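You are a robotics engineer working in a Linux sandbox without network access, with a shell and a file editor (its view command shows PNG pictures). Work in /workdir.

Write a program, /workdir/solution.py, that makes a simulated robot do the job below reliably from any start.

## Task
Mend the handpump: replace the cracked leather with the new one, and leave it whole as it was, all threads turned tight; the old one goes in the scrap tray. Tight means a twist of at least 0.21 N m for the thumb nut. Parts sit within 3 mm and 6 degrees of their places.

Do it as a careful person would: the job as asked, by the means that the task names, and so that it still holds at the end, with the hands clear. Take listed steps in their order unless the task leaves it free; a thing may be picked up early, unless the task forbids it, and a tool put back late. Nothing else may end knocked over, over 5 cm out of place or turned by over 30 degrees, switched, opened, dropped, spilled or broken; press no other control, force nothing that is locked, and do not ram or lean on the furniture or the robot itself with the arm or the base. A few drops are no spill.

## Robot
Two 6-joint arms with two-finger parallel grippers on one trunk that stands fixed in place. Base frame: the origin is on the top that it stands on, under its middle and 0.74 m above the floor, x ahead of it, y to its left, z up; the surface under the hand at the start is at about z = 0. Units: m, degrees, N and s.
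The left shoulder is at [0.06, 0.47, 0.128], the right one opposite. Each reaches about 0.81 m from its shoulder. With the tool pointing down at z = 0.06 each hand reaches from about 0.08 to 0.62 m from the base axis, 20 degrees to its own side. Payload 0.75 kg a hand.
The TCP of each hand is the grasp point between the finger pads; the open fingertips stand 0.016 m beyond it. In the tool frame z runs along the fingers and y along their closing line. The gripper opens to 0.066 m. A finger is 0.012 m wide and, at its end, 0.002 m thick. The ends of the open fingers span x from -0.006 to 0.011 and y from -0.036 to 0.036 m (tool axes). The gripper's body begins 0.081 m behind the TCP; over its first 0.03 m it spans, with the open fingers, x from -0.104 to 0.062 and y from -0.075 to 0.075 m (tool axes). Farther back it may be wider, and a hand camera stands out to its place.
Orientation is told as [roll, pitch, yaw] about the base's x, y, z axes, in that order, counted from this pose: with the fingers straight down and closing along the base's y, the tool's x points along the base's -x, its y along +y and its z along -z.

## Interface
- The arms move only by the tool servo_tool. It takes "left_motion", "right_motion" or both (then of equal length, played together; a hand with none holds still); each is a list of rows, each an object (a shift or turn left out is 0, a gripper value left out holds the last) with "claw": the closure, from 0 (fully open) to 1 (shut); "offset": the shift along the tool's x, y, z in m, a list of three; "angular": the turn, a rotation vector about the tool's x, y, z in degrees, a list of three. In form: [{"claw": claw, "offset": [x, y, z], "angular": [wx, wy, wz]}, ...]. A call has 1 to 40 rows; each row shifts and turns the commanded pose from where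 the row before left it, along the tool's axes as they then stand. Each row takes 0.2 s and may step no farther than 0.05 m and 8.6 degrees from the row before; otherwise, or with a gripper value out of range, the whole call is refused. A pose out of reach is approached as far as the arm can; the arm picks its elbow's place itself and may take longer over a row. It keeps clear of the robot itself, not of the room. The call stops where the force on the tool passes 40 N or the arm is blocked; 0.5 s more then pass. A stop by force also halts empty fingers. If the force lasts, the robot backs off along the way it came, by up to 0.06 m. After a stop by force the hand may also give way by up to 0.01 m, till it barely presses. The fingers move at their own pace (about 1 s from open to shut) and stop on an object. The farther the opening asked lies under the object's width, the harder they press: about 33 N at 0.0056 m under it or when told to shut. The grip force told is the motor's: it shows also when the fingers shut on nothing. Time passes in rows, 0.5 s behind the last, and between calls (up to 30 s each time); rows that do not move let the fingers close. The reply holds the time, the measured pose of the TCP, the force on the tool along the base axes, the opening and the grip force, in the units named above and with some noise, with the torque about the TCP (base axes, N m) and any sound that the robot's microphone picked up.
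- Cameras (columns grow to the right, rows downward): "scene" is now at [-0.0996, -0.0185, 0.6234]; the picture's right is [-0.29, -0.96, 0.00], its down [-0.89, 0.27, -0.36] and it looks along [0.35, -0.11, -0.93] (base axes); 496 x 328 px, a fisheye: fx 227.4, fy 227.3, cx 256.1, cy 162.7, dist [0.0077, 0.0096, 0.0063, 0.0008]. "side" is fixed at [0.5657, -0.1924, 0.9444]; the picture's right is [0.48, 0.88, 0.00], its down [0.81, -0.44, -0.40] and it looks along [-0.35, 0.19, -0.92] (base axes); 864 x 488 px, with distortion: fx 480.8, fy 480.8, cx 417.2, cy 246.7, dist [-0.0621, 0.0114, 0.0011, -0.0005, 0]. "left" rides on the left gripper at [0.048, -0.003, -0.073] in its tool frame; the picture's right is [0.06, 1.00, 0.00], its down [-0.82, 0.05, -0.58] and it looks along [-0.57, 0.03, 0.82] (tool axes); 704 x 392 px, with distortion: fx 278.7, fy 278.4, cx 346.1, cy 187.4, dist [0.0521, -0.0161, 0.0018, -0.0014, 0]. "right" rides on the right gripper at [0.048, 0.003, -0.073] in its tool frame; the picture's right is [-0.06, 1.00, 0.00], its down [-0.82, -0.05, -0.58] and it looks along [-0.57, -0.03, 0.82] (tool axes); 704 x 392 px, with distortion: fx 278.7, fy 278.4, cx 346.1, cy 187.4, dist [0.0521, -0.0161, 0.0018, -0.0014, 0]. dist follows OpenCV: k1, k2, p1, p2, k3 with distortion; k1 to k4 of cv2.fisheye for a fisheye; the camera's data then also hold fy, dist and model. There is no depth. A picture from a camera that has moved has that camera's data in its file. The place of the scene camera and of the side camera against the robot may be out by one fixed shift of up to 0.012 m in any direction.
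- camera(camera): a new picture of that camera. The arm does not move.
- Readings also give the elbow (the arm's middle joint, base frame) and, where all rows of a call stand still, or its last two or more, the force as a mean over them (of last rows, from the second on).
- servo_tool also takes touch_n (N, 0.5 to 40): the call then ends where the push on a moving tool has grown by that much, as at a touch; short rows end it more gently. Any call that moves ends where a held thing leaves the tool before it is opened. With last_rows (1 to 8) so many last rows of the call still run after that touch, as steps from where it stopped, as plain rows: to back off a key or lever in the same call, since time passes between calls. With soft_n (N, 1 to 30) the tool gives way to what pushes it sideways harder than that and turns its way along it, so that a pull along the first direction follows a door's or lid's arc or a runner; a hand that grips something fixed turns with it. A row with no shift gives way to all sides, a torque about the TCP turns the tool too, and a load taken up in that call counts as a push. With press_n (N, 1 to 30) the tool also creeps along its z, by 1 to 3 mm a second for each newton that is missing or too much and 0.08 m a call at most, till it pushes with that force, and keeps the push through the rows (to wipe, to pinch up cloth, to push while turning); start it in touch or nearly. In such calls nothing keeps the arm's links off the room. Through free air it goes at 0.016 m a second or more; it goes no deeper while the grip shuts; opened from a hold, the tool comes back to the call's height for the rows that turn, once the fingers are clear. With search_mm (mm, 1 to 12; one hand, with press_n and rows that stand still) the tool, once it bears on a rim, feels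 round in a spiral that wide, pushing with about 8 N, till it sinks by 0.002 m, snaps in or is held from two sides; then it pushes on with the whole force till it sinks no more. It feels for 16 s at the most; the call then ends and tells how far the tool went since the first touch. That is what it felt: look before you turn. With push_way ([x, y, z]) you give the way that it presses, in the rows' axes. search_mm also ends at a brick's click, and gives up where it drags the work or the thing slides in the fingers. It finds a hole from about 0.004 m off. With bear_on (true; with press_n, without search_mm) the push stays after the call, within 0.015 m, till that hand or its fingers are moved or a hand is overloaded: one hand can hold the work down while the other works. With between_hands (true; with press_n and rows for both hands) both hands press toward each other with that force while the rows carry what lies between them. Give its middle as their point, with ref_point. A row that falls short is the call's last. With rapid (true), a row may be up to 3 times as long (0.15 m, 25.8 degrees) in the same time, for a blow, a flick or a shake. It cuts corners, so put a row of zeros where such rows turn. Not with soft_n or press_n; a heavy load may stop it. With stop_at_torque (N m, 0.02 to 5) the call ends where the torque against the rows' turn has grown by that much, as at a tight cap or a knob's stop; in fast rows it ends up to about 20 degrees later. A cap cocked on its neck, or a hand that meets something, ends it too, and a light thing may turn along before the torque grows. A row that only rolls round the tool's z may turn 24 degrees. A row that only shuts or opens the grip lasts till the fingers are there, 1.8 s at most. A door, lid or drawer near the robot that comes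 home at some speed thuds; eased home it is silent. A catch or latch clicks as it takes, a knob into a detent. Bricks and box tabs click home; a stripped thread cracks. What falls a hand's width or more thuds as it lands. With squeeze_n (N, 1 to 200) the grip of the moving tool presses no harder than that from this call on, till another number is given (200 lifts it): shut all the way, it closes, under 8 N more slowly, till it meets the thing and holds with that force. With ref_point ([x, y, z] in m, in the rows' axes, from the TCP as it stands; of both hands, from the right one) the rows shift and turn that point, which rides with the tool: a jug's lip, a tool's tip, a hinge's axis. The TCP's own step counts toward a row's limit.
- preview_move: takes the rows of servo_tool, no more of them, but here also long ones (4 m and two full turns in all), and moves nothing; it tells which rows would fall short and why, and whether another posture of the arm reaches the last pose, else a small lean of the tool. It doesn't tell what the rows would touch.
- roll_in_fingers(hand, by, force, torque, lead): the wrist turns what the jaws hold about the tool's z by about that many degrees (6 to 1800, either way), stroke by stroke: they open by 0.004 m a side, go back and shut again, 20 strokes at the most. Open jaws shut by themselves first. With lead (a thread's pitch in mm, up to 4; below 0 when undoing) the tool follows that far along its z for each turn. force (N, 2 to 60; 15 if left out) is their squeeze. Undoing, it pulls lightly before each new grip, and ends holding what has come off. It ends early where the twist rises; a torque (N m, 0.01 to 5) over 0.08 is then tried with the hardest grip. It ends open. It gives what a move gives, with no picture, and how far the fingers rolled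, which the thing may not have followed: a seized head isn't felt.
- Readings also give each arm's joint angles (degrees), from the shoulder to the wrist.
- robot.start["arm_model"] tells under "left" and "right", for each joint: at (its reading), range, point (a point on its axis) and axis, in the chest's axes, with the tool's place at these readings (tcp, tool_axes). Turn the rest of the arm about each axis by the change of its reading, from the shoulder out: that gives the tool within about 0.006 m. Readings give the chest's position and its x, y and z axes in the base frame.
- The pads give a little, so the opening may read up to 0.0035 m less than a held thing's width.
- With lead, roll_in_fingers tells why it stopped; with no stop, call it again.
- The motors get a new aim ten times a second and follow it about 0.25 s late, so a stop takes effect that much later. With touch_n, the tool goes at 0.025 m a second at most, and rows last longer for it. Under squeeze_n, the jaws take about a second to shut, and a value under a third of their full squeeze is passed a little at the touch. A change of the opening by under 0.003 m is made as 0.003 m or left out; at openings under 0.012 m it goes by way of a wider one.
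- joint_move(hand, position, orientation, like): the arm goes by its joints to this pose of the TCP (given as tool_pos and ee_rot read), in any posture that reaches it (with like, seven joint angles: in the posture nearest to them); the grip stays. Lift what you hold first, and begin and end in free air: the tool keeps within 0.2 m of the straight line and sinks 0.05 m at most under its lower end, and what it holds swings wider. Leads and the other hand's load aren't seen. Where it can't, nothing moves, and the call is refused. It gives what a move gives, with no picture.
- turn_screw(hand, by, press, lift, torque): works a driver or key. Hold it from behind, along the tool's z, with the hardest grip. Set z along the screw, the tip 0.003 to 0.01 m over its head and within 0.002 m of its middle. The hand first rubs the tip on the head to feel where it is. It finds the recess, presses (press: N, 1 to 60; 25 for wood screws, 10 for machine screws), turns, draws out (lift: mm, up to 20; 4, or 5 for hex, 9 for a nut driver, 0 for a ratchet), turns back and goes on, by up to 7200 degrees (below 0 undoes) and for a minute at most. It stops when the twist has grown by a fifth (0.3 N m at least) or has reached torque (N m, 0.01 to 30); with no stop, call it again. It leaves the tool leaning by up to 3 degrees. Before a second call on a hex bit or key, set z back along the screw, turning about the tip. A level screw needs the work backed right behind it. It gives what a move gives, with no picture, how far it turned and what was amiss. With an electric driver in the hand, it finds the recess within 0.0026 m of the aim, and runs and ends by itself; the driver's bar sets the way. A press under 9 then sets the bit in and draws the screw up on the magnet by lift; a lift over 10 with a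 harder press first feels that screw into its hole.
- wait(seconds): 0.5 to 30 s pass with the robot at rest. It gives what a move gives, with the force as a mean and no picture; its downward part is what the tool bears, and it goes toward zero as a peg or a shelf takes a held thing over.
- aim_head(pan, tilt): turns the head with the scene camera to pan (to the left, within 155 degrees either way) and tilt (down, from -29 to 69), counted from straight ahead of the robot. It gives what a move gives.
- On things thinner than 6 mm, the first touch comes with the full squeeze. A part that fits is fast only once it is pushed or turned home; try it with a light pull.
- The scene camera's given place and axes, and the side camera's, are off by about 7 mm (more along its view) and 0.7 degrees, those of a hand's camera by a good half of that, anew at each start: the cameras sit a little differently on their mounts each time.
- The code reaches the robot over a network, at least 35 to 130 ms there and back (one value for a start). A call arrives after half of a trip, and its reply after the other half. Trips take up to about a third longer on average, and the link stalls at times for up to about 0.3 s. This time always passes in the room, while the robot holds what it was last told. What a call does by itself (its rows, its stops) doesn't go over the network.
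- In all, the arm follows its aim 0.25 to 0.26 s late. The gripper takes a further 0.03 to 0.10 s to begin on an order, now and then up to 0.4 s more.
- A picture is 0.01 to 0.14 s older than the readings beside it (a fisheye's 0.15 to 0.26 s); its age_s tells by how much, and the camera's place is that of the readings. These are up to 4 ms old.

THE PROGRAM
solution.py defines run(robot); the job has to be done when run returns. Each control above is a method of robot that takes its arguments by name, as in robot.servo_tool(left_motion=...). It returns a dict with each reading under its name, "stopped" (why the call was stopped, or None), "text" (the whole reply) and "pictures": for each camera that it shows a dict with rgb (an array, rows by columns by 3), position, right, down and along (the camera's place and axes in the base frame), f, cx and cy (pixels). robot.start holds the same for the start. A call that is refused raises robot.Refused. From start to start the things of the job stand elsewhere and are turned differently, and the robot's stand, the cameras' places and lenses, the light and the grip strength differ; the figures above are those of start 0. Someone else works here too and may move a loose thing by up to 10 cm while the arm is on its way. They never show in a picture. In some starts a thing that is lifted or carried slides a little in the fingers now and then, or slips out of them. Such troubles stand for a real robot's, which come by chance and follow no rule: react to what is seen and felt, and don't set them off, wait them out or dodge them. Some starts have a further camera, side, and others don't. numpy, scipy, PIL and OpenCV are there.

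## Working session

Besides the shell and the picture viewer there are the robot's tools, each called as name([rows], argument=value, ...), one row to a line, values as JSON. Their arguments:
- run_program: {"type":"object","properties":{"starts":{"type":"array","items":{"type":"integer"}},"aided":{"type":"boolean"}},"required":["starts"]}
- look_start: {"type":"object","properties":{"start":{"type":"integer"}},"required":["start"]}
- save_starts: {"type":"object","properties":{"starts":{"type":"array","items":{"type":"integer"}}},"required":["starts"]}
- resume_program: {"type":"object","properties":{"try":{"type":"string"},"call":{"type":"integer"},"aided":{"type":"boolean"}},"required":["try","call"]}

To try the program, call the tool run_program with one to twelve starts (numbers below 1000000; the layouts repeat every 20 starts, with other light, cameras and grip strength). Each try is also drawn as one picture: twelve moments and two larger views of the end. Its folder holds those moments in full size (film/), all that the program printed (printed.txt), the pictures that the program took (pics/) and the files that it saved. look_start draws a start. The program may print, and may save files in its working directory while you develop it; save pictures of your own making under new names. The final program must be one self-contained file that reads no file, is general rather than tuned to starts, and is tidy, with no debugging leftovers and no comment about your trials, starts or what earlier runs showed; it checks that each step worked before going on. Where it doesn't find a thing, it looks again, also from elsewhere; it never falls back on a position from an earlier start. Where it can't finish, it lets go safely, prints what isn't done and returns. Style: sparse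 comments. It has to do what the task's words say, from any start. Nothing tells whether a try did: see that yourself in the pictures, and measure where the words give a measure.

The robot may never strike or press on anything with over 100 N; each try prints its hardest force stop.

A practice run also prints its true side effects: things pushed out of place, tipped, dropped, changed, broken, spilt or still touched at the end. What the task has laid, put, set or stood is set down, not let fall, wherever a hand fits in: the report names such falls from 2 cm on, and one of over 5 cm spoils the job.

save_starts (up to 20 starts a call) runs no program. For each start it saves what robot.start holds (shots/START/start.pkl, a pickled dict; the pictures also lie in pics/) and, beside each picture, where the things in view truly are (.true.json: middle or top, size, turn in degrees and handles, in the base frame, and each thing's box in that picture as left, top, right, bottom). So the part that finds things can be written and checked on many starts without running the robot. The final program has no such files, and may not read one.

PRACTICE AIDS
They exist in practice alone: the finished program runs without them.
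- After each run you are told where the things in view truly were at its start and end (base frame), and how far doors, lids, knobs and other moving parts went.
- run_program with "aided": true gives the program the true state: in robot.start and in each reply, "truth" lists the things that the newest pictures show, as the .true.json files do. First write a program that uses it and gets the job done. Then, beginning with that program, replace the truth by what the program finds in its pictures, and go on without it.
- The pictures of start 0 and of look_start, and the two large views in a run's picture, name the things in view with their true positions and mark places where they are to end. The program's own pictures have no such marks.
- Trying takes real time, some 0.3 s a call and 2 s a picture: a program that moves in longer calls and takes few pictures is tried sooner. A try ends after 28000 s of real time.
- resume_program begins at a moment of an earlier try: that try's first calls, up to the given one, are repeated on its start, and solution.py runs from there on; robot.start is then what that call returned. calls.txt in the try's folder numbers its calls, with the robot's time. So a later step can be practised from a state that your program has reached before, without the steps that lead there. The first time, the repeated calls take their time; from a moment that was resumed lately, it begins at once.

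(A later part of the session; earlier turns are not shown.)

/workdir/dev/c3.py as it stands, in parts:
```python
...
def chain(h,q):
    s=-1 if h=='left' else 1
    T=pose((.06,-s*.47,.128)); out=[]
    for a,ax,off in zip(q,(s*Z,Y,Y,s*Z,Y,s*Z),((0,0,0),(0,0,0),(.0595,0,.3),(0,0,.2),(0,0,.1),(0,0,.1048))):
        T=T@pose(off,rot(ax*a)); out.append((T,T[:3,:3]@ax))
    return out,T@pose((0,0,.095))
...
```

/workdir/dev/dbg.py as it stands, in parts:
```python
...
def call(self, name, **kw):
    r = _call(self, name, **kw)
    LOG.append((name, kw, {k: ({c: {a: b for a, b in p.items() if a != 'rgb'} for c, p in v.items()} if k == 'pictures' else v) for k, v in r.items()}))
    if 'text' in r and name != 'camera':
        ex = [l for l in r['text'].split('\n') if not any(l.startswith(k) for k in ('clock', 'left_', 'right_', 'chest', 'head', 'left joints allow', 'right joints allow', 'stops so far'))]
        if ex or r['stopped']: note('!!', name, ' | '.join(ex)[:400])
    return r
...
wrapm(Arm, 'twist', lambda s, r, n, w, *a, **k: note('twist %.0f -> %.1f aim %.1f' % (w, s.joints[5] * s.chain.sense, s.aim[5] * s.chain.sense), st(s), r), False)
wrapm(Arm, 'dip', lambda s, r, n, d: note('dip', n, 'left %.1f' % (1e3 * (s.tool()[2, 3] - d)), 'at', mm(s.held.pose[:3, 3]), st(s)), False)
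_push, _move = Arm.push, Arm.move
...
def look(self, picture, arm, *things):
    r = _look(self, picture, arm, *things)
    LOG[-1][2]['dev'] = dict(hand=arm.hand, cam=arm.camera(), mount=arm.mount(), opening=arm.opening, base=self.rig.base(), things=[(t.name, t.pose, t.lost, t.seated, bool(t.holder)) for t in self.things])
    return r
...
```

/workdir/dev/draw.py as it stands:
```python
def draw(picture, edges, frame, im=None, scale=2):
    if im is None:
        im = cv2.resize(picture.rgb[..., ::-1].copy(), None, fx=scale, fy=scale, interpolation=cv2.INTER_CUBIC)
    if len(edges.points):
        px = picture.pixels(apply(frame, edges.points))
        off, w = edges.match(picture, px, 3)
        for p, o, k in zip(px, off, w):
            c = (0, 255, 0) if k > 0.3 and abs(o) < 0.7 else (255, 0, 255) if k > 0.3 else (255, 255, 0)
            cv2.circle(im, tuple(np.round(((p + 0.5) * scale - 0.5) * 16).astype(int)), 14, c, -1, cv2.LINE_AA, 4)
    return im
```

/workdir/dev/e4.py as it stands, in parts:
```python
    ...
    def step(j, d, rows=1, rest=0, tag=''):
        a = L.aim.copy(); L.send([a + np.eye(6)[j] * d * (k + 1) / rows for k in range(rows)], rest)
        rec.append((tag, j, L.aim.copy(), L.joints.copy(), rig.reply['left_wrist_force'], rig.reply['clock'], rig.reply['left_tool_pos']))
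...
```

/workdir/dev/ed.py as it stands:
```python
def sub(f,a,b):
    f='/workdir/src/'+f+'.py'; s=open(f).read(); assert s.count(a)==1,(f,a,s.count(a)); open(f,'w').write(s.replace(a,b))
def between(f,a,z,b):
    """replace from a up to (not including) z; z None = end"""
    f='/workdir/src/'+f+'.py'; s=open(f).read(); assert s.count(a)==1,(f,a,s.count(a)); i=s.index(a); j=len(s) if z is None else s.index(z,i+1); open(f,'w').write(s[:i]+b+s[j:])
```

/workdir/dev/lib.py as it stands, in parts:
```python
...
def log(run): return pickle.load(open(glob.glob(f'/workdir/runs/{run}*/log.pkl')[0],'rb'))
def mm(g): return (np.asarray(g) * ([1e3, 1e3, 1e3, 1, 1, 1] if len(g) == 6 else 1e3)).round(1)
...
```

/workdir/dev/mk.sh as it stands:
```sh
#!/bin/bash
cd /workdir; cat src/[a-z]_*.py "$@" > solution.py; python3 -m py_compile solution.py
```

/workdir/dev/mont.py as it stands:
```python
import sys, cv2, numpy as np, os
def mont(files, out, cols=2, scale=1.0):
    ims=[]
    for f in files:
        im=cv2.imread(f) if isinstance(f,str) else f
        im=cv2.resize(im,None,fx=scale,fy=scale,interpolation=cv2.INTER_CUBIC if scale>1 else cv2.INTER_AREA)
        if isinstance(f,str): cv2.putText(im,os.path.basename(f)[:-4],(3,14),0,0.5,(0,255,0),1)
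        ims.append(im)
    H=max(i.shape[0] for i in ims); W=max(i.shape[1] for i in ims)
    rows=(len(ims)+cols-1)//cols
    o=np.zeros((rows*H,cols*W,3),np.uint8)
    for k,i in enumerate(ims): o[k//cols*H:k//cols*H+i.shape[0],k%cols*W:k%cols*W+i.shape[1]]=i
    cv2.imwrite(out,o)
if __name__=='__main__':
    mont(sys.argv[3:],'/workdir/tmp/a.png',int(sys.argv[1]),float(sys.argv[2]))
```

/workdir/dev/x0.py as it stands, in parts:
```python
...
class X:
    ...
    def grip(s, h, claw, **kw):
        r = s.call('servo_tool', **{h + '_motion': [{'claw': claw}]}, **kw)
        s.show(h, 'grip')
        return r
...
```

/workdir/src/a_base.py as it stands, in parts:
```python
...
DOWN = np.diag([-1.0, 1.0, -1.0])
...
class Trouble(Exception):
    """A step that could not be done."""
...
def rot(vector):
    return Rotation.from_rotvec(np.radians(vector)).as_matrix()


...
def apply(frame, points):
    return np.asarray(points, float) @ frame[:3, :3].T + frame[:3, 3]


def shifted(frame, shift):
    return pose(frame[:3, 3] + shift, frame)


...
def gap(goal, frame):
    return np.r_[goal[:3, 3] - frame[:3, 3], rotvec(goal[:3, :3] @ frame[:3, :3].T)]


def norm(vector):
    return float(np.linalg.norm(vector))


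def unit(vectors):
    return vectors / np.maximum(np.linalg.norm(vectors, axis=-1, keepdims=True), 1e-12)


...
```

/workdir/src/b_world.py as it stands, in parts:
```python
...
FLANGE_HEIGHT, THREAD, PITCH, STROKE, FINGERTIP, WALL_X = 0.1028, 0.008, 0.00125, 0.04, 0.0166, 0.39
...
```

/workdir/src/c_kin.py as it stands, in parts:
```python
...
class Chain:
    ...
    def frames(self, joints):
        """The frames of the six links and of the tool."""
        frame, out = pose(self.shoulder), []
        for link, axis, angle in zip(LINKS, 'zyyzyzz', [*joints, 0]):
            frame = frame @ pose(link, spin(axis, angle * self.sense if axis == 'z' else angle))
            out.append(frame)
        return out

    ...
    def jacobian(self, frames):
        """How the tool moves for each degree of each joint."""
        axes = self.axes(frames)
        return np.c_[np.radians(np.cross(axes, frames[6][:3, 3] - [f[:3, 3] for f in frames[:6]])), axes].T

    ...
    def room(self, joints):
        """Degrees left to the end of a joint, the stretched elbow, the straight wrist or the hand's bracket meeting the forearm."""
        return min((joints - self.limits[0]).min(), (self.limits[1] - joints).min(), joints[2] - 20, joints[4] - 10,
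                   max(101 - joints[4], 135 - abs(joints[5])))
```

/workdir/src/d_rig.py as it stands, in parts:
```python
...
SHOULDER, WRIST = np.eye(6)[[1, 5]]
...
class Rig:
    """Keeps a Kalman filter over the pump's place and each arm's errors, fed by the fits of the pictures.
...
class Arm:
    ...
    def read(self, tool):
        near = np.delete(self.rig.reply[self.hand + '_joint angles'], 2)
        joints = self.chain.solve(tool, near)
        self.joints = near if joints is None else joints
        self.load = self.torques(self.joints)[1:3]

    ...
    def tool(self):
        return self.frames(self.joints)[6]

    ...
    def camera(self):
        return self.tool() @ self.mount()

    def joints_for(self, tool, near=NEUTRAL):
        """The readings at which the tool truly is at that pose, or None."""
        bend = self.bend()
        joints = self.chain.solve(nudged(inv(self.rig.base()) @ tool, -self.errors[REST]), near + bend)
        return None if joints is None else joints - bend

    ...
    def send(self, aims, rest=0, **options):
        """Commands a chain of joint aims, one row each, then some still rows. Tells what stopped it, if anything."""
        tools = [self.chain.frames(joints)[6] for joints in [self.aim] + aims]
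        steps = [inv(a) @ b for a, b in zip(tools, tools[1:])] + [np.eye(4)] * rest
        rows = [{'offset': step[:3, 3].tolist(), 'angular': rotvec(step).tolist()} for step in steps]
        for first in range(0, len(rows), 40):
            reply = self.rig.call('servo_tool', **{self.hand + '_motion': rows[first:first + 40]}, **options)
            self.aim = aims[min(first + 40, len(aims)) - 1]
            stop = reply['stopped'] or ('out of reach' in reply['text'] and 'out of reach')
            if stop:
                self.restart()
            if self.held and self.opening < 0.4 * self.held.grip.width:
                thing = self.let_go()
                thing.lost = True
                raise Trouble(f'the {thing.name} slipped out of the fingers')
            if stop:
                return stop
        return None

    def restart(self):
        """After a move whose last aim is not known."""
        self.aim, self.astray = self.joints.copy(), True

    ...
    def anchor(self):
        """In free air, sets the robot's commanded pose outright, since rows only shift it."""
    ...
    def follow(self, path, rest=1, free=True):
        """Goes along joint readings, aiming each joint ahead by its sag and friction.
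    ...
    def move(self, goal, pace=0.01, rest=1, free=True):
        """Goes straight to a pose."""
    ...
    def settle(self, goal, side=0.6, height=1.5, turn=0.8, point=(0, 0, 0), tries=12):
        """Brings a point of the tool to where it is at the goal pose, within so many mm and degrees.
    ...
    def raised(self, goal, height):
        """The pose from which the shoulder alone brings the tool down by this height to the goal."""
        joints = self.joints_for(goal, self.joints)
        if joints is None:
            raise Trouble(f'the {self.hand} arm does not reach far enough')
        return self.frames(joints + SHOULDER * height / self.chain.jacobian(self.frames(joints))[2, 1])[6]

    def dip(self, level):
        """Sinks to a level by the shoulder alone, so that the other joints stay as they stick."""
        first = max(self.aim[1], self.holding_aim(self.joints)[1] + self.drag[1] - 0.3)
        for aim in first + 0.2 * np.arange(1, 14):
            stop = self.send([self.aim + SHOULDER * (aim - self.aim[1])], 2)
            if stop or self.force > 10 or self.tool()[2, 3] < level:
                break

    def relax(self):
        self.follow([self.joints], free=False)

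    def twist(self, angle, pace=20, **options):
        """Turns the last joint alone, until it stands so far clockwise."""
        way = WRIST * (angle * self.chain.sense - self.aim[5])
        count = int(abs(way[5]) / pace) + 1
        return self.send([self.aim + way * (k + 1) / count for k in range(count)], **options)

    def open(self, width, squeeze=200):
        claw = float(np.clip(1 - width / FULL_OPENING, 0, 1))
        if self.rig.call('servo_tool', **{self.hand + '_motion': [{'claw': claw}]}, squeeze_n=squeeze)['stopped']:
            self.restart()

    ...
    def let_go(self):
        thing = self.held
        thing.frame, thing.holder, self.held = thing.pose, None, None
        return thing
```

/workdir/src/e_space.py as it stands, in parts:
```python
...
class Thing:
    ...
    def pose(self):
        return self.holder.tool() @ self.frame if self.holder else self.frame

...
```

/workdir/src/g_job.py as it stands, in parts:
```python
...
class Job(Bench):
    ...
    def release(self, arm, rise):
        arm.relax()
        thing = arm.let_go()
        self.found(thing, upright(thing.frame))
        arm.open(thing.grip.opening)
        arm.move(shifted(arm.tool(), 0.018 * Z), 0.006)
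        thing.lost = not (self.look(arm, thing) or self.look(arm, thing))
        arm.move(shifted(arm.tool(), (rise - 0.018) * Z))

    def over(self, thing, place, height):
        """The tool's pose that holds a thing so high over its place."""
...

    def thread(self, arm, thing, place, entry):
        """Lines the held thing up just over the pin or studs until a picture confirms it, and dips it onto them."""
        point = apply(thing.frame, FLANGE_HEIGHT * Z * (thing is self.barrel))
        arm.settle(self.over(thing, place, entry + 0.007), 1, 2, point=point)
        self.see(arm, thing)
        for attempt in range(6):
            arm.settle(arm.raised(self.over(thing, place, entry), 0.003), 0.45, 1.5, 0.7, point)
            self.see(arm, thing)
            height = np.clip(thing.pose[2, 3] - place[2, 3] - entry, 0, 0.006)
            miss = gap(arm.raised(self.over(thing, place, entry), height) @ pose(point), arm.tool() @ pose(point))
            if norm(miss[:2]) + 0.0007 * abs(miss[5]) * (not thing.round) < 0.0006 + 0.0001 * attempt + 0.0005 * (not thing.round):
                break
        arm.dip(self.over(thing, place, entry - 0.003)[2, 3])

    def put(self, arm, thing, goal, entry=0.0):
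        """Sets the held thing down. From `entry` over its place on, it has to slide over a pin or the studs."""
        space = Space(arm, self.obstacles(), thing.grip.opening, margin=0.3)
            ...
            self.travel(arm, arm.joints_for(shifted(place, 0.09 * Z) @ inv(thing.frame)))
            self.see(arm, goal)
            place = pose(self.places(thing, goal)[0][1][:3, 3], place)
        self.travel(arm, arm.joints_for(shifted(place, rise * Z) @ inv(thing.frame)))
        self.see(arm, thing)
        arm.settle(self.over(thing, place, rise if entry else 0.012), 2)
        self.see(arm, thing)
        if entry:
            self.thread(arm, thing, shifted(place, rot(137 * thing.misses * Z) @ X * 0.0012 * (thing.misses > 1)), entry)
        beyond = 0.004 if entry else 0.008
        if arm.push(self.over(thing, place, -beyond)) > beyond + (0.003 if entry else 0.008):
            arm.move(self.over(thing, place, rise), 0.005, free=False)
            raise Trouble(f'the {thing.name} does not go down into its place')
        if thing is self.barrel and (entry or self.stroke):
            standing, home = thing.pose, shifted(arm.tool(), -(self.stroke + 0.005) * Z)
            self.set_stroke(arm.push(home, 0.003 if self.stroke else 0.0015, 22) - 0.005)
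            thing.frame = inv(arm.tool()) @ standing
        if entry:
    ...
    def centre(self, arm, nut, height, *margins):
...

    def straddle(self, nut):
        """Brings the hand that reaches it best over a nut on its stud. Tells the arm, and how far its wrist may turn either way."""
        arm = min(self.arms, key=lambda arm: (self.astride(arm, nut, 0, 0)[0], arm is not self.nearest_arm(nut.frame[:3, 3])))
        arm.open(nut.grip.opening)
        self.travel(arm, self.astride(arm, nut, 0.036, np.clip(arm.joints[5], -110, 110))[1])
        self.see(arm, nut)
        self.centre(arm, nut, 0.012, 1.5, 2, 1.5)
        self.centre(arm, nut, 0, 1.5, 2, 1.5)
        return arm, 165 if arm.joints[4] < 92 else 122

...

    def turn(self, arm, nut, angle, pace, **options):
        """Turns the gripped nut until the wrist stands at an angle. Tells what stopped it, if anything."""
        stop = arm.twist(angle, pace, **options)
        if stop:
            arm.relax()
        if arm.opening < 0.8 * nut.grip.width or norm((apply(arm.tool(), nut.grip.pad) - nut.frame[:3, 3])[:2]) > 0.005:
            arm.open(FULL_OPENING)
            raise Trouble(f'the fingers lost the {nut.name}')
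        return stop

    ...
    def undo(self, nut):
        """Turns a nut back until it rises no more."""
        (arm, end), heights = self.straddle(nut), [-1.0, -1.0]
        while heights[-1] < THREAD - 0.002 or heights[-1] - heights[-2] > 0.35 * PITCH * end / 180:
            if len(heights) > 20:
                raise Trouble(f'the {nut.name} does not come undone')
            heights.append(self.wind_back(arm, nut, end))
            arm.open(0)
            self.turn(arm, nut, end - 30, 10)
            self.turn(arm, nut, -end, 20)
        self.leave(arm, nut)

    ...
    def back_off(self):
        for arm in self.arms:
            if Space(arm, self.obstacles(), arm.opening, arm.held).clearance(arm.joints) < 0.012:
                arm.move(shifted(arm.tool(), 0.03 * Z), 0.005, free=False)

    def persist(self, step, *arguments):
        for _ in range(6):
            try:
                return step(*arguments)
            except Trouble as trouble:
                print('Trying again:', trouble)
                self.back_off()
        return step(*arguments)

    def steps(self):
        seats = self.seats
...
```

```bash
cd /workdir; cat > tmp/l.py <<'E'
exec(open('/workdir/dev/lib.py').read())
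L=log(sys.argv[1]); h=sys.argv[2]
a=list(map(int,sys.argv[3:]))
for k0,k1 in zip(a[::2],a[1::2]):
  p0=None
  for k in range(k0,k1+1):
    n,kw,r=L[k-1]
    if 'clock' in r:
        p=np.array(r[h+'_tool_pos']); p0=p if p0 is None else p0
        print(k,n[:5],len(kw.get(h+'_motion',[])),*np.delete(r[h+'_joint angles'],2),mm(p-p0),*r[h+'_wrist_force'],r[h+'_ft_torque'])
  print()
E
python3 tmp/l.py 014_start1 left 744 760 773 788 840 853
```

```text
744 servo 2 64.6 23.1 66.7 -0.7 85.6 94.4 [0. 0. 0.] 2.0 -5.5 0.9 [0.12, 0.01, -0.02]
745 servo 2 64.6 23.1 66.3 -0.7 86.0 94.4 [-0.2  0.5  2.2] -2.3 5.2 -4.8 [-0.18, -0.12, 0.01]
747 servo 3 64.6 23.1 66.2 -0.7 85.9 94.4 [0.3 0.1 2.6] -1.6 0.6 1.0 [0.15, 0.1, 0.0]
748 servo 3 64.6 23.1 66.1 -0.7 86.1 94.4 [0.2 0.4 2.6] -4.3 9.3 -4.4 [-0.19, -0.09, 0.01]
749 servo 3 64.6 23.4 66.0 -0.7 86.1 94.4 [ 0.6 -0.3  1. ] -4.1 7.5 -2.2 [-0.02, 0.01, 0.0]
750 servo 3 64.6 23.5 66.0 -0.7 86.1 94.4 [ 0.8 -0.7 -0.1] -4.4 7.3 -3.4 [-0.1, 0.01, 0.03]
751 servo 3 64.6 23.7 65.9 -0.7 86.1 94.4 [ 1.  -0.8 -1.5] -3.3 7.4 -2.6 [-0.14, -0.04, 0.03]
752 servo 3 64.6 23.7 65.9 -0.7 86.1 94.4 [ 1.1 -0.9 -1.7] -1.1 3.7 0.0 [0.17, 0.13, -0.01]
753 servo 3 64.6 23.8 65.9 -0.7 86.1 94.4 [ 1.2 -1.  -1.8] -2.3 5.3 4.2 [0.13, 0.07, 0.01]
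754 servo 3 64.6 24.0 65.6 -0.7 86.4 94.4 [ 1.3 -1.1 -1.9] -4.9 9.4 1.1 [-0.13, -0.06, 0.01]
755 servo 3 64.6 24.0 65.5 -0.7 86.4 94.4 [ 1.4 -1.2 -1.9] -3.4 4.4 5.9 [0.11, 0.06, 0.0]
756 servo 3 64.6 24.0 65.5 -0.7 86.4 94.4 [ 1.4 -1.3 -1.9] -0.4 1.6 10.9 [0.28, 0.14, 0.0]
757 servo 5 64.7 23.7 65.8 -0.8 86.1 94.4 [ 0.7 -1.8 -0.8] 5.0 -10.2 2.6 [0.18, 0.09, -0.04]
758 servo 8 64.6 23.5 66.3 -0.9 85.4 94.4 [ 1.6 -1.7 -1.6] 4.3 -9.4 8.0 [0.26, 0.1, 0.0]
759 servo 9 64.6 23.5 66.4 -0.9 85.2 94.2 [ 2.  -1.9 -1.7] 0.4 0.7 9.8 [0.16, 0.11, -0.01]
760 servo 11 64.6 23.2 66.7 -1.0 84.8 94.2 [ 2.2 -1.9 -1.7] 1.9 -2.9 14.0 [0.31, 0.23, -0.06]

773 servo 2 64.8 23.7 65.2 -0.9 87.4 93.4 [0. 0. 0.] 2.3 -4.0 2.0 [0.1, 0.09, -0.04]
774 servo 2 64.8 23.7 64.9 -0.9 87.5 93.5 [ 0.7 -0.5  2. ] -2.2 2.8 -2.9 [0.09, 0.03, -0.02]
776 servo 3 64.7 23.7 64.8 -0.9 87.4 93.5 [ 2.  -0.5  2.5] -2.1 4.6 -1.4 [0.18, 0.13, 0.02]
777 servo 3 64.7 24.0 64.4 -0.9 87.6 93.5 [ 2.3 -1.8  1.6] -5.0 9.9 -4.1 [-0.22, -0.07, -0.04]
778 servo 3 64.7 24.0 64.3 -0.9 87.6 93.5 [ 2.4 -2.   1.5] 0.1 0.2 0.9 [0.16, 0.14, 0.0]
779 servo 3 64.7 24.5 64.5 -0.9 87.6 93.5 [ 2.4 -1.9 -3. ] -5.2 9.9 -5.2 [-0.17, -0.08, 0.0]
780 servo 3 64.7 24.6 64.4 -0.9 87.6 93.5 [ 2.5 -2.  -3.4] -0.4 0.6 1.0 [0.12, 0.06, 0.0]
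781 servo 3 64.7 24.6 64.4 -0.9 87.5 93.5 [ 2.8 -2.1 -3.5] -2.4 2.2 0.3 [0.19, 0.08, 0.05]
782 servo 3 64.6 24.7 64.4 -0.9 87.3 93.4 [ 3.5 -2.8 -4. ] -2.6 5.3 -0.3 [-0.11, -0.02, 0.03]
783 servo 3 64.6 24.8 64.2 -0.9 87.6 93.4 [ 3.5 -2.7 -4.1] -4.0 7.4 1.6 [-0.1, -0.11, 0.02]
784 servo 3 64.6 24.8 64.2 -0.9 87.6 93.4 [ 3.6 -2.8 -4.1] -4.2 6.5 3.6 [0.03, 0.03, 0.02]
785 servo 3 64.6 24.8 64.2 -0.9 87.6 93.4 [ 3.6 -2.9 -4.1] -4.0 8.6 4.9 [0.01, -0.01, 0.03]
786 servo 3 64.6 24.9 64.1 -0.9 87.6 93.4 [ 3.7 -3.  -4.1] -2.3 2.8 10.5 [0.34, 0.13, 0.0]
787 servo 7 64.5 23.9 65.6 -0.6 86.7 93.3 [ 2.7 -0.4 -4.2] 4.7 -10.7 3.5 [0.18, 0.02, -0.01]
788 servo 7 64.5 23.9 65.7 -0.6 86.6 93.4 [ 2.7 -0.4 -4.3] 1.3 0.5 10.6 [0.11, 0.11, -0.04]

840 servo 2 64.5 25.0 63.2 0.3 89.2 93.8 [0. 0. 0.] 6.2 -11.0 3.1 [0.13, 0.12, -0.03]
842 servo 3 64.4 24.9 63.5 0.6 88.9 93.7 [-0.2 -0.1 -1.2] 0.4 -1.1 2.0 [0.19, 0.04, 0.04]
843 servo 3 64.4 25.1 63.5 0.6 88.7 93.7 [ 0.2 -0.6 -2.9] 1.1 -1.6 2.0 [0.22, 0.08, 0.01]
844 servo 3 64.4 25.3 63.6 0.3 88.7 93.7 [ 0.6 -0.5 -4.7] -0.1 1.5 0.3 [0.05, 0.07, 0.0]
845 servo 3 64.4 25.3 63.6 0.5 88.7 93.7 [ 0.2 -0.6 -5.7] 0.0 -2.0 9.3 [0.22, 0.03, 0.07]
846 servo 3 64.4 25.4 63.6 0.5 88.7 93.7 [ 0.2 -0.6 -5.7] -3.5 5.2 1.3 [-0.19, -0.14, 0.02]
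847 servo 3 64.4 25.4 63.6 0.5 88.7 93.7 [ 0.2 -0.6 -5.8] -0.1 2.2 8.3 [0.11, -0.01, 0.0]
848 servo 3 64.4 25.4 63.6 0.5 88.7 93.7 [ 0.3 -0.6 -5.8] 0.0 -1.0 11.1 [0.25, 0.04, 0.02]
849 servo 5 64.1 24.6 64.9 1.1 87.6 93.4 [-0.2  0.9 -5.5] 5.5 -11.1 3.1 [0.18, 0.03, 0.03]
850 servo 7 63.9 24.6 65.8 1.3 86.9 93.3 [  0.9   2.  -10.4] 1.6 -1.7 2.6 [0.18, 0.04, -0.02]
851 servo 5 63.9 24.6 66.6 1.1 86.0 93.4 [  1.3   1.5 -15.1] 0.7 0.9 4.8 [0.06, 0.06, -0.02]
852 servo 5 64.0 24.3 67.1 1.1 85.4 93.4 [  1.2   1.6 -15.1] 5.7 -8.0 9.7 [0.5, 0.22, -0.03]
853 servo 7 63.9 24.3 67.2 1.1 85.3 93.4 [  1.3   1.6 -15.2] 4.2 -5.5 17.4 [0.4, 0.25, 0.02]
```

```bash
cd /workdir; cat > dev/x1.py <<'E'


def run(robot):
    np.set_printoptions(precision=1, suppress=True, linewidth=200)
    rig = Rig(robot); rng = np.random.default_rng(1)
    for arm in rig.arms:
        arm.anchor(); arm.move(arm.frames(arm.home)[6], 0.025)
    for arm, p in ((rig.arms[0], (0.26, 0.03, 0.25)), (rig.arms[1], (0.33, -0.01, 0.25)), (rig.arms[0], (0.25, 0.2, 0.25))):
        g0 = pose(p, DOWN)
        if arm.joints_for(g0) is None or arm.chain.room(arm.joints_for(g0)) < 8: g0 = pose(p, rot(10 * unit(np.cross(np.array(p) - arm.chain.shoulder, Z))) @ DOWN)
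        arm.move(g0, 0.02); print(arm.hand, arm.joints)
        for variant in 'ABAB':
            out = []
            for k in range(6):
                arm.settle(shifted(g0, 0.007 * Z + rng.normal(size=3) * 0.001), 1, 2)
                g = shifted(g0, rng.normal(size=3) * 0.001)
                n = 0
                for _ in range(5):
                    arm.settle(arm.raised(g, 0.003), 0.45, 1.5, 0.7)
                    if variant == 'A': break
                    a = arm.tool(); arm.relax(); n += 1
                    if norm(gap(a, arm.tool())[:2]) < 0.0003: break
                e0 = norm(gap(arm.raised(g, 0.003), arm.tool())[:2])
                arm.dip(g[2, 3])
                out.append('%.1f>%.1f(%d)' % (1e3 * e0, 1e3 * norm(gap(g, arm.tool())[:2]), n))
            print(variant, *out, arm.drag[1:3].round(2) * 100)
        arm.move(arm.frames(arm.home)[6], 0.025)
E
dev/mk.sh dev/x1.py
```

```text
(no output)
```

run_program(starts=[1,0], aided=true)

```text
start 1: the program ran to its end; ended at 1001 s after 916 calls; force stops 0; side effects: none; picture: runs/015_start1/film.png
truly, at the start (base frame, m): new leather middle [0.278, -0.088, 0.023], turned -93.0 degrees; pump barrel middle [0.254, 0.1, 0.09], turned -90.0 degrees; thumb nut middle [0.275, 0.164, 0.15], turned -90.0 degrees; thumb nut middle [0.275, 0.036, 0.15], turned -90.0 degrees; lift pump scrap top [0.145, -0.215, 0.004], turned -68.0 degrees; pump plunger middle [0.275, 0.1, 0.117], slid to -0.0 (shut 0.0, open 0.04); peg board middle [0.278, -0.088, 0.012], turned -93.0 degrees; handpump leaflet middle [0.452, -0.259, 0.133], turned -97.0 degrees; scrap tray middle [0.145, -0.215, 0.013], turned -68.0 degrees
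truly, at the end (base frame, m): new leather middle [0.278, -0.088, 0.023], turned -93.0 degrees; pump barrel middle [0.254, 0.1, 0.09], turned -90.0 degrees; thumb nut middle [0.275, 0.164, 0.15], turned -90.0 degrees; thumb nut middle [0.275, 0.036, 0.15], turned -90.0 degrees; lift pump scrap top [0.145, -0.215, 0.004], turned -68.0 degrees; handpump leaflet middle [0.452, -0.259, 0.133], turned -97.0 degrees; pump plunger middle [0.275, 0.1, 0.117], slid to -0.0 (shut 0.0, open 0.04); scrap tray middle [0.145, -0.215, 0.013], turned -68.0 degrees
truly, parts that move: pump plunger slides from 0 (shut) to 40 (open) mm: -0 at the start, -0 to -0 on the way, -0 at the end
left [ 65.6  28.4  44.1  -0.1 106.9  65.5]
A 0.3>3.6(0) 0.2>0.7(0) 0.4>0.9(0) 0.4>1.6(0) 0.3>1.6(0) 0.4>1.2(0) [110.  13.]
B 0.3>1.7(2) 0.4>1.9(3) 0.3>1.0(3) 0.3>0.4(1) 0.4>1.0(1) 0.6>0.3(1) [120.  47.]
A 0.5>0.8(0) 0.2>0.3(0) 0.3>0.2(0) 0.1>0.7(0) 0.4>0.8(0) 0.4>0.7(0) [116.  30.]
B 0.5>0.6(2) 0.6>2.0(2) 0.4>0.8(2) 0.3>0.4(3) 0.5>1.4(1) 0.6>0.5(3) [97. 24.]
right [ 59.4  34.6  33.5  -0.1 101.2  59.6]
A 0.3>0.5(0) 0.2>0.5(0) 0.3>0.9(0) 0.2>0.9(0) 0.4>0.0(0) 0.5>0.6(0) [108.  13.]
B 0.2>0.3(1) 0.3>1.0(1) 0.5>0.3(1) 0.4>1.1(1) 0.5>1.2(3) 0.6>0.7(1) [117.  59.]
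A 2.0>2.1(0) 0.4>0.7(0) 0.4>1.7(0) 0.4>0.6(0) 0.5>0.7(0) 0.2>0.3(0) [139.  27.]
B 0.6>0.8(1) 0.3>1.0(2) 0.6>0.9(3) 0.3>0.2(2) 0.5>1.8(1) 0.6>1.6(1) [101.  40.]
left [54.7 -5.2 91.8  0.2 93.2 54.8]
A 0.2>1.6(0) 0.3>1.3(0) 0.2>0.9(0) 0.5>1.3(0) 0.4>1.4(0) 0.4>2.2(0) [86. 46.]
B 0.4>1.3(1) 0.4>1.2(1) 0.2>1.3(1) 0.5>0.3(1) 0.2>0.9(1) 0.2>0.8(2) [84. 39.]
A 0.1>1.4(0) 0.3>1.1(0) 0.2>1.5(0) 0.2>0.5(0) 0.3>3.7(0) 0.2>0.8(0) [87. 51.]
B 0.5>1.8(3) 0.3>0.8(4) 0.2>2.2(2) 0.3>1.7(2) 0.2>1.7(2) 0.4>0.6(2) [93. 26.]

start 0: the program ran to its end; ended at 983 s after 898 calls; force stops 0; side effects: none; picture: runs/015_start0/film.png
truly, at the start (base frame, m): new leather middle [0.441, -0.169, 0.023], turned -101.0 degrees; pump barrel middle [0.354, 0.05, 0.09], turned -90.0 degrees; thumb nut middle [0.375, 0.114, 0.15], turned -90.0 degrees; thumb nut middle [0.375, -0.014, 0.15], turned -90.0 degrees; lift pump scrap top [0.31, -0.283, 0.004], turned -85.0 degrees; pump plunger middle [0.375, 0.05, 0.117], slid to -0.0 (shut 0.0, open 0.04); scrap tray middle [0.31, -0.283, 0.013], turned -85.0 degrees; peg board middle [0.441, -0.169, 0.012], turned -101.0 degrees; handpump leaflet middle [0.622, -0.105, 0.133], turned -94.0 degrees
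truly, at the end (base frame, m): new leather middle [0.441, -0.169, 0.023], turned -101.0 degrees; pump barrel middle [0.354, 0.05, 0.09], turned -90.0 degrees; thumb nut middle [0.375, 0.114, 0.15], turned -90.0 degrees; thumb nut middle [0.375, -0.014, 0.15], turned -90.0 degrees; lift pump scrap top [0.31, -0.283, 0.004], turned -85.0 degrees; scrap tray middle [0.31, -0.283, 0.013], turned -85.0 degrees; pump plunger middle [0.375, 0.05, 0.117], slid to -0.0 (shut 0.0, open 0.04)
truly, parts that move: pump plunger slides from 0 (shut) to 40 (open) mm: -0 at the start, -0 to -0 on the way, -0 at the end
left [ 65.6  28.3  44.2  -0.3 106.9  65.3]
A 0.2>0.5(0) 0.6>1.0(0) 0.2>0.7(0) 0.5>2.8(0) 0.3>1.5(0) 0.2>0.7(0) [147.  59.]
B 0.4>0.6(3) 0.3>0.4(2) 0.3>0.7(2) 0.3>1.2(1) 0.5>1.1(2) 0.2>1.5(2) [109.  13.]
A 0.4>0.6(0) 0.1>1.3(0) 0.3>0.3(0) 0.5>0.7(0) 0.5>2.5(0) 0.4>0.7(0) [118.  41.]
B 0.7>1.3(2) 0.4>1.9(1) 0.2>0.9(2) 0.6>1.9(1) 0.3>1.5(4) 0.4>0.4(2) [108.  34.]
right [ 59.7  33.6  35.4  -0.1 100.1  59.6]
A 0.4>0.8(0) 0.4>0.6(0) 0.4>1.4(0) 0.5>0.9(0) 0.3>0.4(0) 0.1>0.6(0) [107.  13.]
B 0.5>2.5(1) 0.5>0.7(1) 0.5>0.6(4) 0.2>1.8(1) 0.5>0.8(1) 0.4>0.6(5) [94. 58.]
A 0.6>1.3(0) 0.2>1.1(0) 0.5>0.3(0) 0.3>1.0(0) 0.5>1.2(0) 0.5>0.7(0) [128.  13.]
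B 0.3>1.0(4) 1.2>1.3(1) 0.2>0.7(1) 0.7>0.2(1) 0.4>1.7(2) 0.8>0.7(2) [119.  13.]
left [54.7 -5.3 91.8 -0.1 93.4 54.5]
A 0.5>0.6(0) 0.4>1.1(0) 0.4>0.7(0) 0.3>0.9(0) 0.4>0.9(0) 0.4>0.8(0) [82. 59.]
B 0.5>0.3(1) 0.2>1.0(2) 0.4>0.7(2) 0.4>1.0(2) 0.5>1.0(2) 0.3>0.8(1) [96. 52.]
A 0.2>1.6(0) 0.3>0.5(0) 0.4>0.3(0) 0.3>2.0(0) 0.2>0.5(0) 0.1>0.3(0) [94. 47.]
B 0.2>0.4(2) 0.4>0.4(2) 0.3>0.8(2) 0.4>0.7(2) 0.4>0.6(3) 0.5>1.8(1) [92. 48.]
```

```bash
cd /workdir; cat > solution.py <<'E'
def run(robot):
    r = robot.start
    print(r['left_tool_pos'], r['left_ee_rot'])
    r = robot.servo_tool(left_motion=[{}] * 2, press_n=8, search_mm=4)
    print('\n'.join(l for l in r['text'].split('\n') if not l.startswith(('right', 'chest', 'head', 'left_elb', 'left joints'))))
    r = robot.camera(camera='left')
    print([(t['name'], t['centre'], t.get('tilt')) for t in r['truth'] if 'nut' in t['name']])
E
```

```text
(no output)
```

resume_program(try="014_start1", call=786, aided=true)

```text
start 1: the program ran to its end; ended at 1290 s after 2 calls; force stops 0; side effects: lift pump nut1 is still touched; picture: runs/016_start1/film.png
truly, at the start (base frame, m): new leather middle [0.278, -0.088, 0.023], turned -93.0 degrees; pump barrel middle [0.254, 0.1, 0.09], turned -90.0 degrees; thumb nut middle [0.275, 0.164, 0.15], turned -90.0 degrees; thumb nut middle [0.275, 0.036, 0.15], turned -90.0 degrees; lift pump scrap top [0.145, -0.215, 0.004], turned -68.0 degrees; pump plunger middle [0.275, 0.1, 0.117], slid to -0.0 (shut 0.0, open 0.04); peg board middle [0.278, -0.088, 0.012], turned -93.0 degrees; handpump leaflet middle [0.452, -0.259, 0.133], turned -97.0 degrees; scrap tray middle [0.145, -0.215, 0.013], turned -68.0 degrees
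truly, at the end (base frame, m): new leather middle [0.275, 0.1, 0.045], turned 15.0 degrees; pump barrel middle [0.254, 0.101, 0.09], turned -90.0 degrees; thumb nut middle [0.275, 0.164, 0.15], turned 140.0 degrees; thumb nut middle [0.275, 0.036, 0.158], turned 16.0 degrees; cracked leather middle [0.141, -0.21, 0.007], turned -134.0 degrees; lift pump scrap top [0.144, -0.21, 0.004], turned -69.0 degrees; pump plunger middle [0.275, 0.101, 0.117], slid to -0.0 (shut 0.0, open 0.04); peg board middle [0.279, -0.088, 0.012], turned -93.0 degrees; scrap tray middle [0.144, -0.21, 0.013], turned -69.0 degrees; handpump leaflet middle [0.452, -0.259, 0.133], turned -97.0 degrees
truly, parts that move: pump plunger slides from 0 (shut) to 40 (open) mm: -0 at the start, -0 to 1.3 on the way, -0 at the end
[0.2741, 0.027, 0.181] [-3.5, -0.7, 28.9]
clock: 1290.1
left_tool_pos: [0.2714, 0.0296, 0.1714]
left_ee_rot: [-3.9, -0.6, 28.8]
left_wrist_force: [2.1, -4.3, 2.6]
left_mean force: [0.58, -1.92, 11.5]
left_ft_torque: [0.29, 0.16, 0.01]
left_grip_width: 0.0282
left_grasp_force: 33.5
left_joint angles: [64.7, 23.8, 0.0, 67.8, -0.8, 84.7, 93.5]
the left tool went since the first touch: [-0.0026, 0.0026, -0.0099]
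stopped in row 2 (left hand): it sank and bears again, or is held from two sides; the commanded pose is now the measured one
[('thumb nut', [0.275, 0.164, 0.15], 0), ('thumb nut', [0.275, 0.036, 0.158], 0)]
```

resume_program(try="014_start1", call=756, aided=true)

```text
start 1: the program ran to its end; ended at 1253 s after 2 calls; force stops 0; side effects: lift pump nut1 is still touched; picture: runs/017_start1/film.png
truly, at the start (base frame, m): new leather middle [0.278, -0.088, 0.023], turned -93.0 degrees; pump barrel middle [0.254, 0.1, 0.09], turned -90.0 degrees; thumb nut middle [0.275, 0.164, 0.15], turned -90.0 degrees; thumb nut middle [0.275, 0.036, 0.15], turned -90.0 degrees; lift pump scrap top [0.145, -0.215, 0.004], turned -68.0 degrees; pump plunger middle [0.275, 0.1, 0.117], slid to -0.0 (shut 0.0, open 0.04); peg board middle [0.278, -0.088, 0.012], turned -93.0 degrees; handpump leaflet middle [0.452, -0.259, 0.133], turned -97.0 degrees; scrap tray middle [0.145, -0.215, 0.013], turned -68.0 degrees
truly, at the end (base frame, m): new leather middle [0.275, 0.1, 0.045], turned 15.0 degrees; pump barrel middle [0.254, 0.101, 0.09], turned -90.0 degrees; thumb nut middle [0.275, 0.164, 0.15], turned 140.0 degrees; thumb nut middle [0.275, 0.036, 0.158], turned 18.0 degrees; cracked leather middle [0.141, -0.21, 0.007], turned -134.0 degrees; lift pump scrap top [0.144, -0.21, 0.004], turned -69.0 degrees; pump plunger middle [0.275, 0.101, 0.117], slid to -0.0 (shut 0.0, open 0.04); peg board middle [0.279, -0.088, 0.012], turned -93.0 degrees; scrap tray middle [0.144, -0.21, 0.013], turned -69.0 degrees; handpump leaflet middle [0.452, -0.259, 0.133], turned -97.0 degrees
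truly, parts that move: pump plunger slides from 0 (shut) to 40 (open) mm: -0 at the start, -0 to 1.3 on the way, -0 at the end
[0.2731, 0.0281, 0.1811] [-4.1, -0.4, 29.8]
clock: 1252.9
left_tool_pos: [0.2713, 0.0297, 0.1717]
left_ee_rot: [-4.5, -0.5, 29.9]
left_wrist_force: [2.5, -5.0, 3.2]
left_mean force: [1.4, -2.45, 11.05]
left_ft_torque: [0.38, 0.2, 0.01]
left_grip_width: 0.0285
left_grasp_force: 33.5
left_joint angles: [64.7, 23.2, 0.0, 68.6, -0.9, 83.7, 94.6]
the left tool went since the first touch: [-0.0016, 0.0016, -0.0098]
stopped in row 2 (left hand): it sank and bears again, or is held from two sides; the commanded pose is now the measured one
[('thumb nut', [0.275, 0.164, 0.15], 0), ('thumb nut', [0.275, 0.036, 0.158], 0)]
```

```bash
cd /workdir; cat > tmp/e.py <<'E'
exec(open('dev/ed.py').read())
sub('d_rig','''            if self.held and self.opening < 0.4 * self.held.grip.width:
                thing = self.let_go()
                thing.lost = True
                raise Trouble(f'the {thing.name} slipped out of the fingers')
            if stop:
                return stop
        return None
''','''            self.check_grip()
            if stop:
                return stop
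        return None

    def check_grip(self):
        if self.held and self.opening < 0.4 * self.held.grip.width:
            thing = self.let_go()
            thing.lost = True
            raise Trouble(f'the {thing.name} slipped out of the fingers')
''')
sub('d_rig','''    def relax(self):
''','''    def feel_in(self):
        """Presses lightly down and feels round until the held thing slides onto its pin."""
        self.rig.call('servo_tool', **{self.hand + '_motion': [{}, {}]}, press_n=8, search_mm=4, push_way=(-self.tool()[2, :3]).tolist())
        self.restart()
        self.check_grip()

    def rise(self, height):
        """Goes straight up or, where the arm is too short for that, lifts by the shoulder."""
        top = self.joints_for(shifted(self.tool(), height * Z), self.joints)
        if top is not None and self.chain.room(top) > 2:
            return self.move(shifted(self.tool(), height * Z), 0.006, free=False)
        lift = SHOULDER * height / self.chain.jacobian(self.frames(self.joints))[2, 1]
        return self.follow([self.joints + lift * share for share in np.linspace(0.2, 1, 5)], free=False)

    def relax(self):
''')
sub('g_job','''        arm.dip(self.over(thing, place, entry - 0.003)[2, 3])
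''','''        arm.dip(self.over(thing, place, entry - 0.003)[2, 3])
        if thing.pose[2, 3] > place[2, 3] + entry - 0.002:
            arm.feel_in()
''')
sub('g_job','''        arm.move(shifted(arm.tool(), 0.018 * Z), 0.006)
        thing.lost = not (self.look(arm, thing) or self.look(arm, thing))
        arm.move(shifted(arm.tool(), (rise - 0.018) * Z))
''','''        arm.rise(0.018)
        thing.lost = not (self.look(arm, thing) or self.look(arm, thing))
        arm.rise(rise - 0.018)
''')
sub('g_job','''                arm.move(shifted(arm.tool(), 0.03 * Z), 0.005, free=False)
''','''                arm.rise(0.03)
''')
sub('g_job','''        arm.open(nut.grip.opening)
        if arm.twist(angle):
''','''        arm.open(nut.grip.opening)
        self.centre(arm, nut, 0, 2.5, 2, 2)
        if arm.twist(angle, stop_at_torque=0.3):
''')
sub('g_job','''    def turn(self, arm, nut, angle, pace, **options):
''','''    def clasp(self, arm, nut):
        """Shuts the fingers on a nut, and again if that draws the hand off its height."""
        for _ in range(4):
            arm.open(0)
            if abs(apply(arm.tool(), nut.grip.pad)[2] - nut.frame[2, 3] - nut.grip.height) < 0.003:
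                return
            arm.open(nut.grip.opening)
            self.centre(arm, nut, 0, 0.7)
        raise Trouble(f'the grip on the {nut.name} failed')

    def turn(self, arm, nut, angle, pace, **options):
''')
sub('g_job','''            arm.open(0)
            self.turn(arm, nut, end - 30, 10)''','''            self.clasp(arm, nut)
            self.turn(arm, nut, end - 30, 10)''')
sub('g_job','''                arm.open(0)
                if height > THREAD''','''                self.clasp(arm, nut)
                if height > THREAD''')
sub('g_job','''            arm.open(0)
            angle, twist, snug''','''            self.clasp(arm, nut)
            angle, twist, snug''')
sub('g_job','''        arm.open(nut.grip.opening)
        arm.twist(np.clip(arm.aim[5] * arm.chain.sense, -110, 110))
        self.centre(arm, nut, 0.03, 3, 4, 2)
''','''        arm.open(nut.grip.opening)
        self.centre(arm, nut, 0.01, 2.5, 3, 2)
        arm.twist(np.clip(arm.aim[5] * arm.chain.sense, -110, 110))
        self.centre(arm, nut, 0.03, 3, 4, 2)
''')
sub('g_job','''            self.thread(arm, thing, shifted(place, rot(137 * thing.misses * Z) @ X * 0.0012 * (thing.misses > 1)), entry)
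''','''            self.thread(arm, thing, place, entry)
''')
sub('g_job','''    def persist(self, step, *arguments):
        for _ in range(6):
            try:
                return step(*arguments)
            except Trouble as trouble:
                print('Trying again:', trouble)
                self.back_off()
        return step(*arguments)
''','''    def persist(self, step, *arguments):
        for _ in range(6):
            try:
                return step(*arguments)
            except Trouble as trouble:
                print('Trying again:', trouble)
            with contextlib.suppress(Trouble):
                self.back_off()
        return step(*arguments)
''')
E
python3 tmp/e.py; sed -i "s/^wrapm(Arm, 'dip'/wrapm(Arm, 'feel_in', lambda s, r, n: note('feel_in at', mm(s.held.pose[:3, 3]), st(s)), False)\nwrapm(Arm, 'dip'/" dev/dbg.py; dev/mk.sh dev/dbg.py; python3 -c "import ast;ast.parse(open('solution.py').read())"
```

```text
(no output)
```

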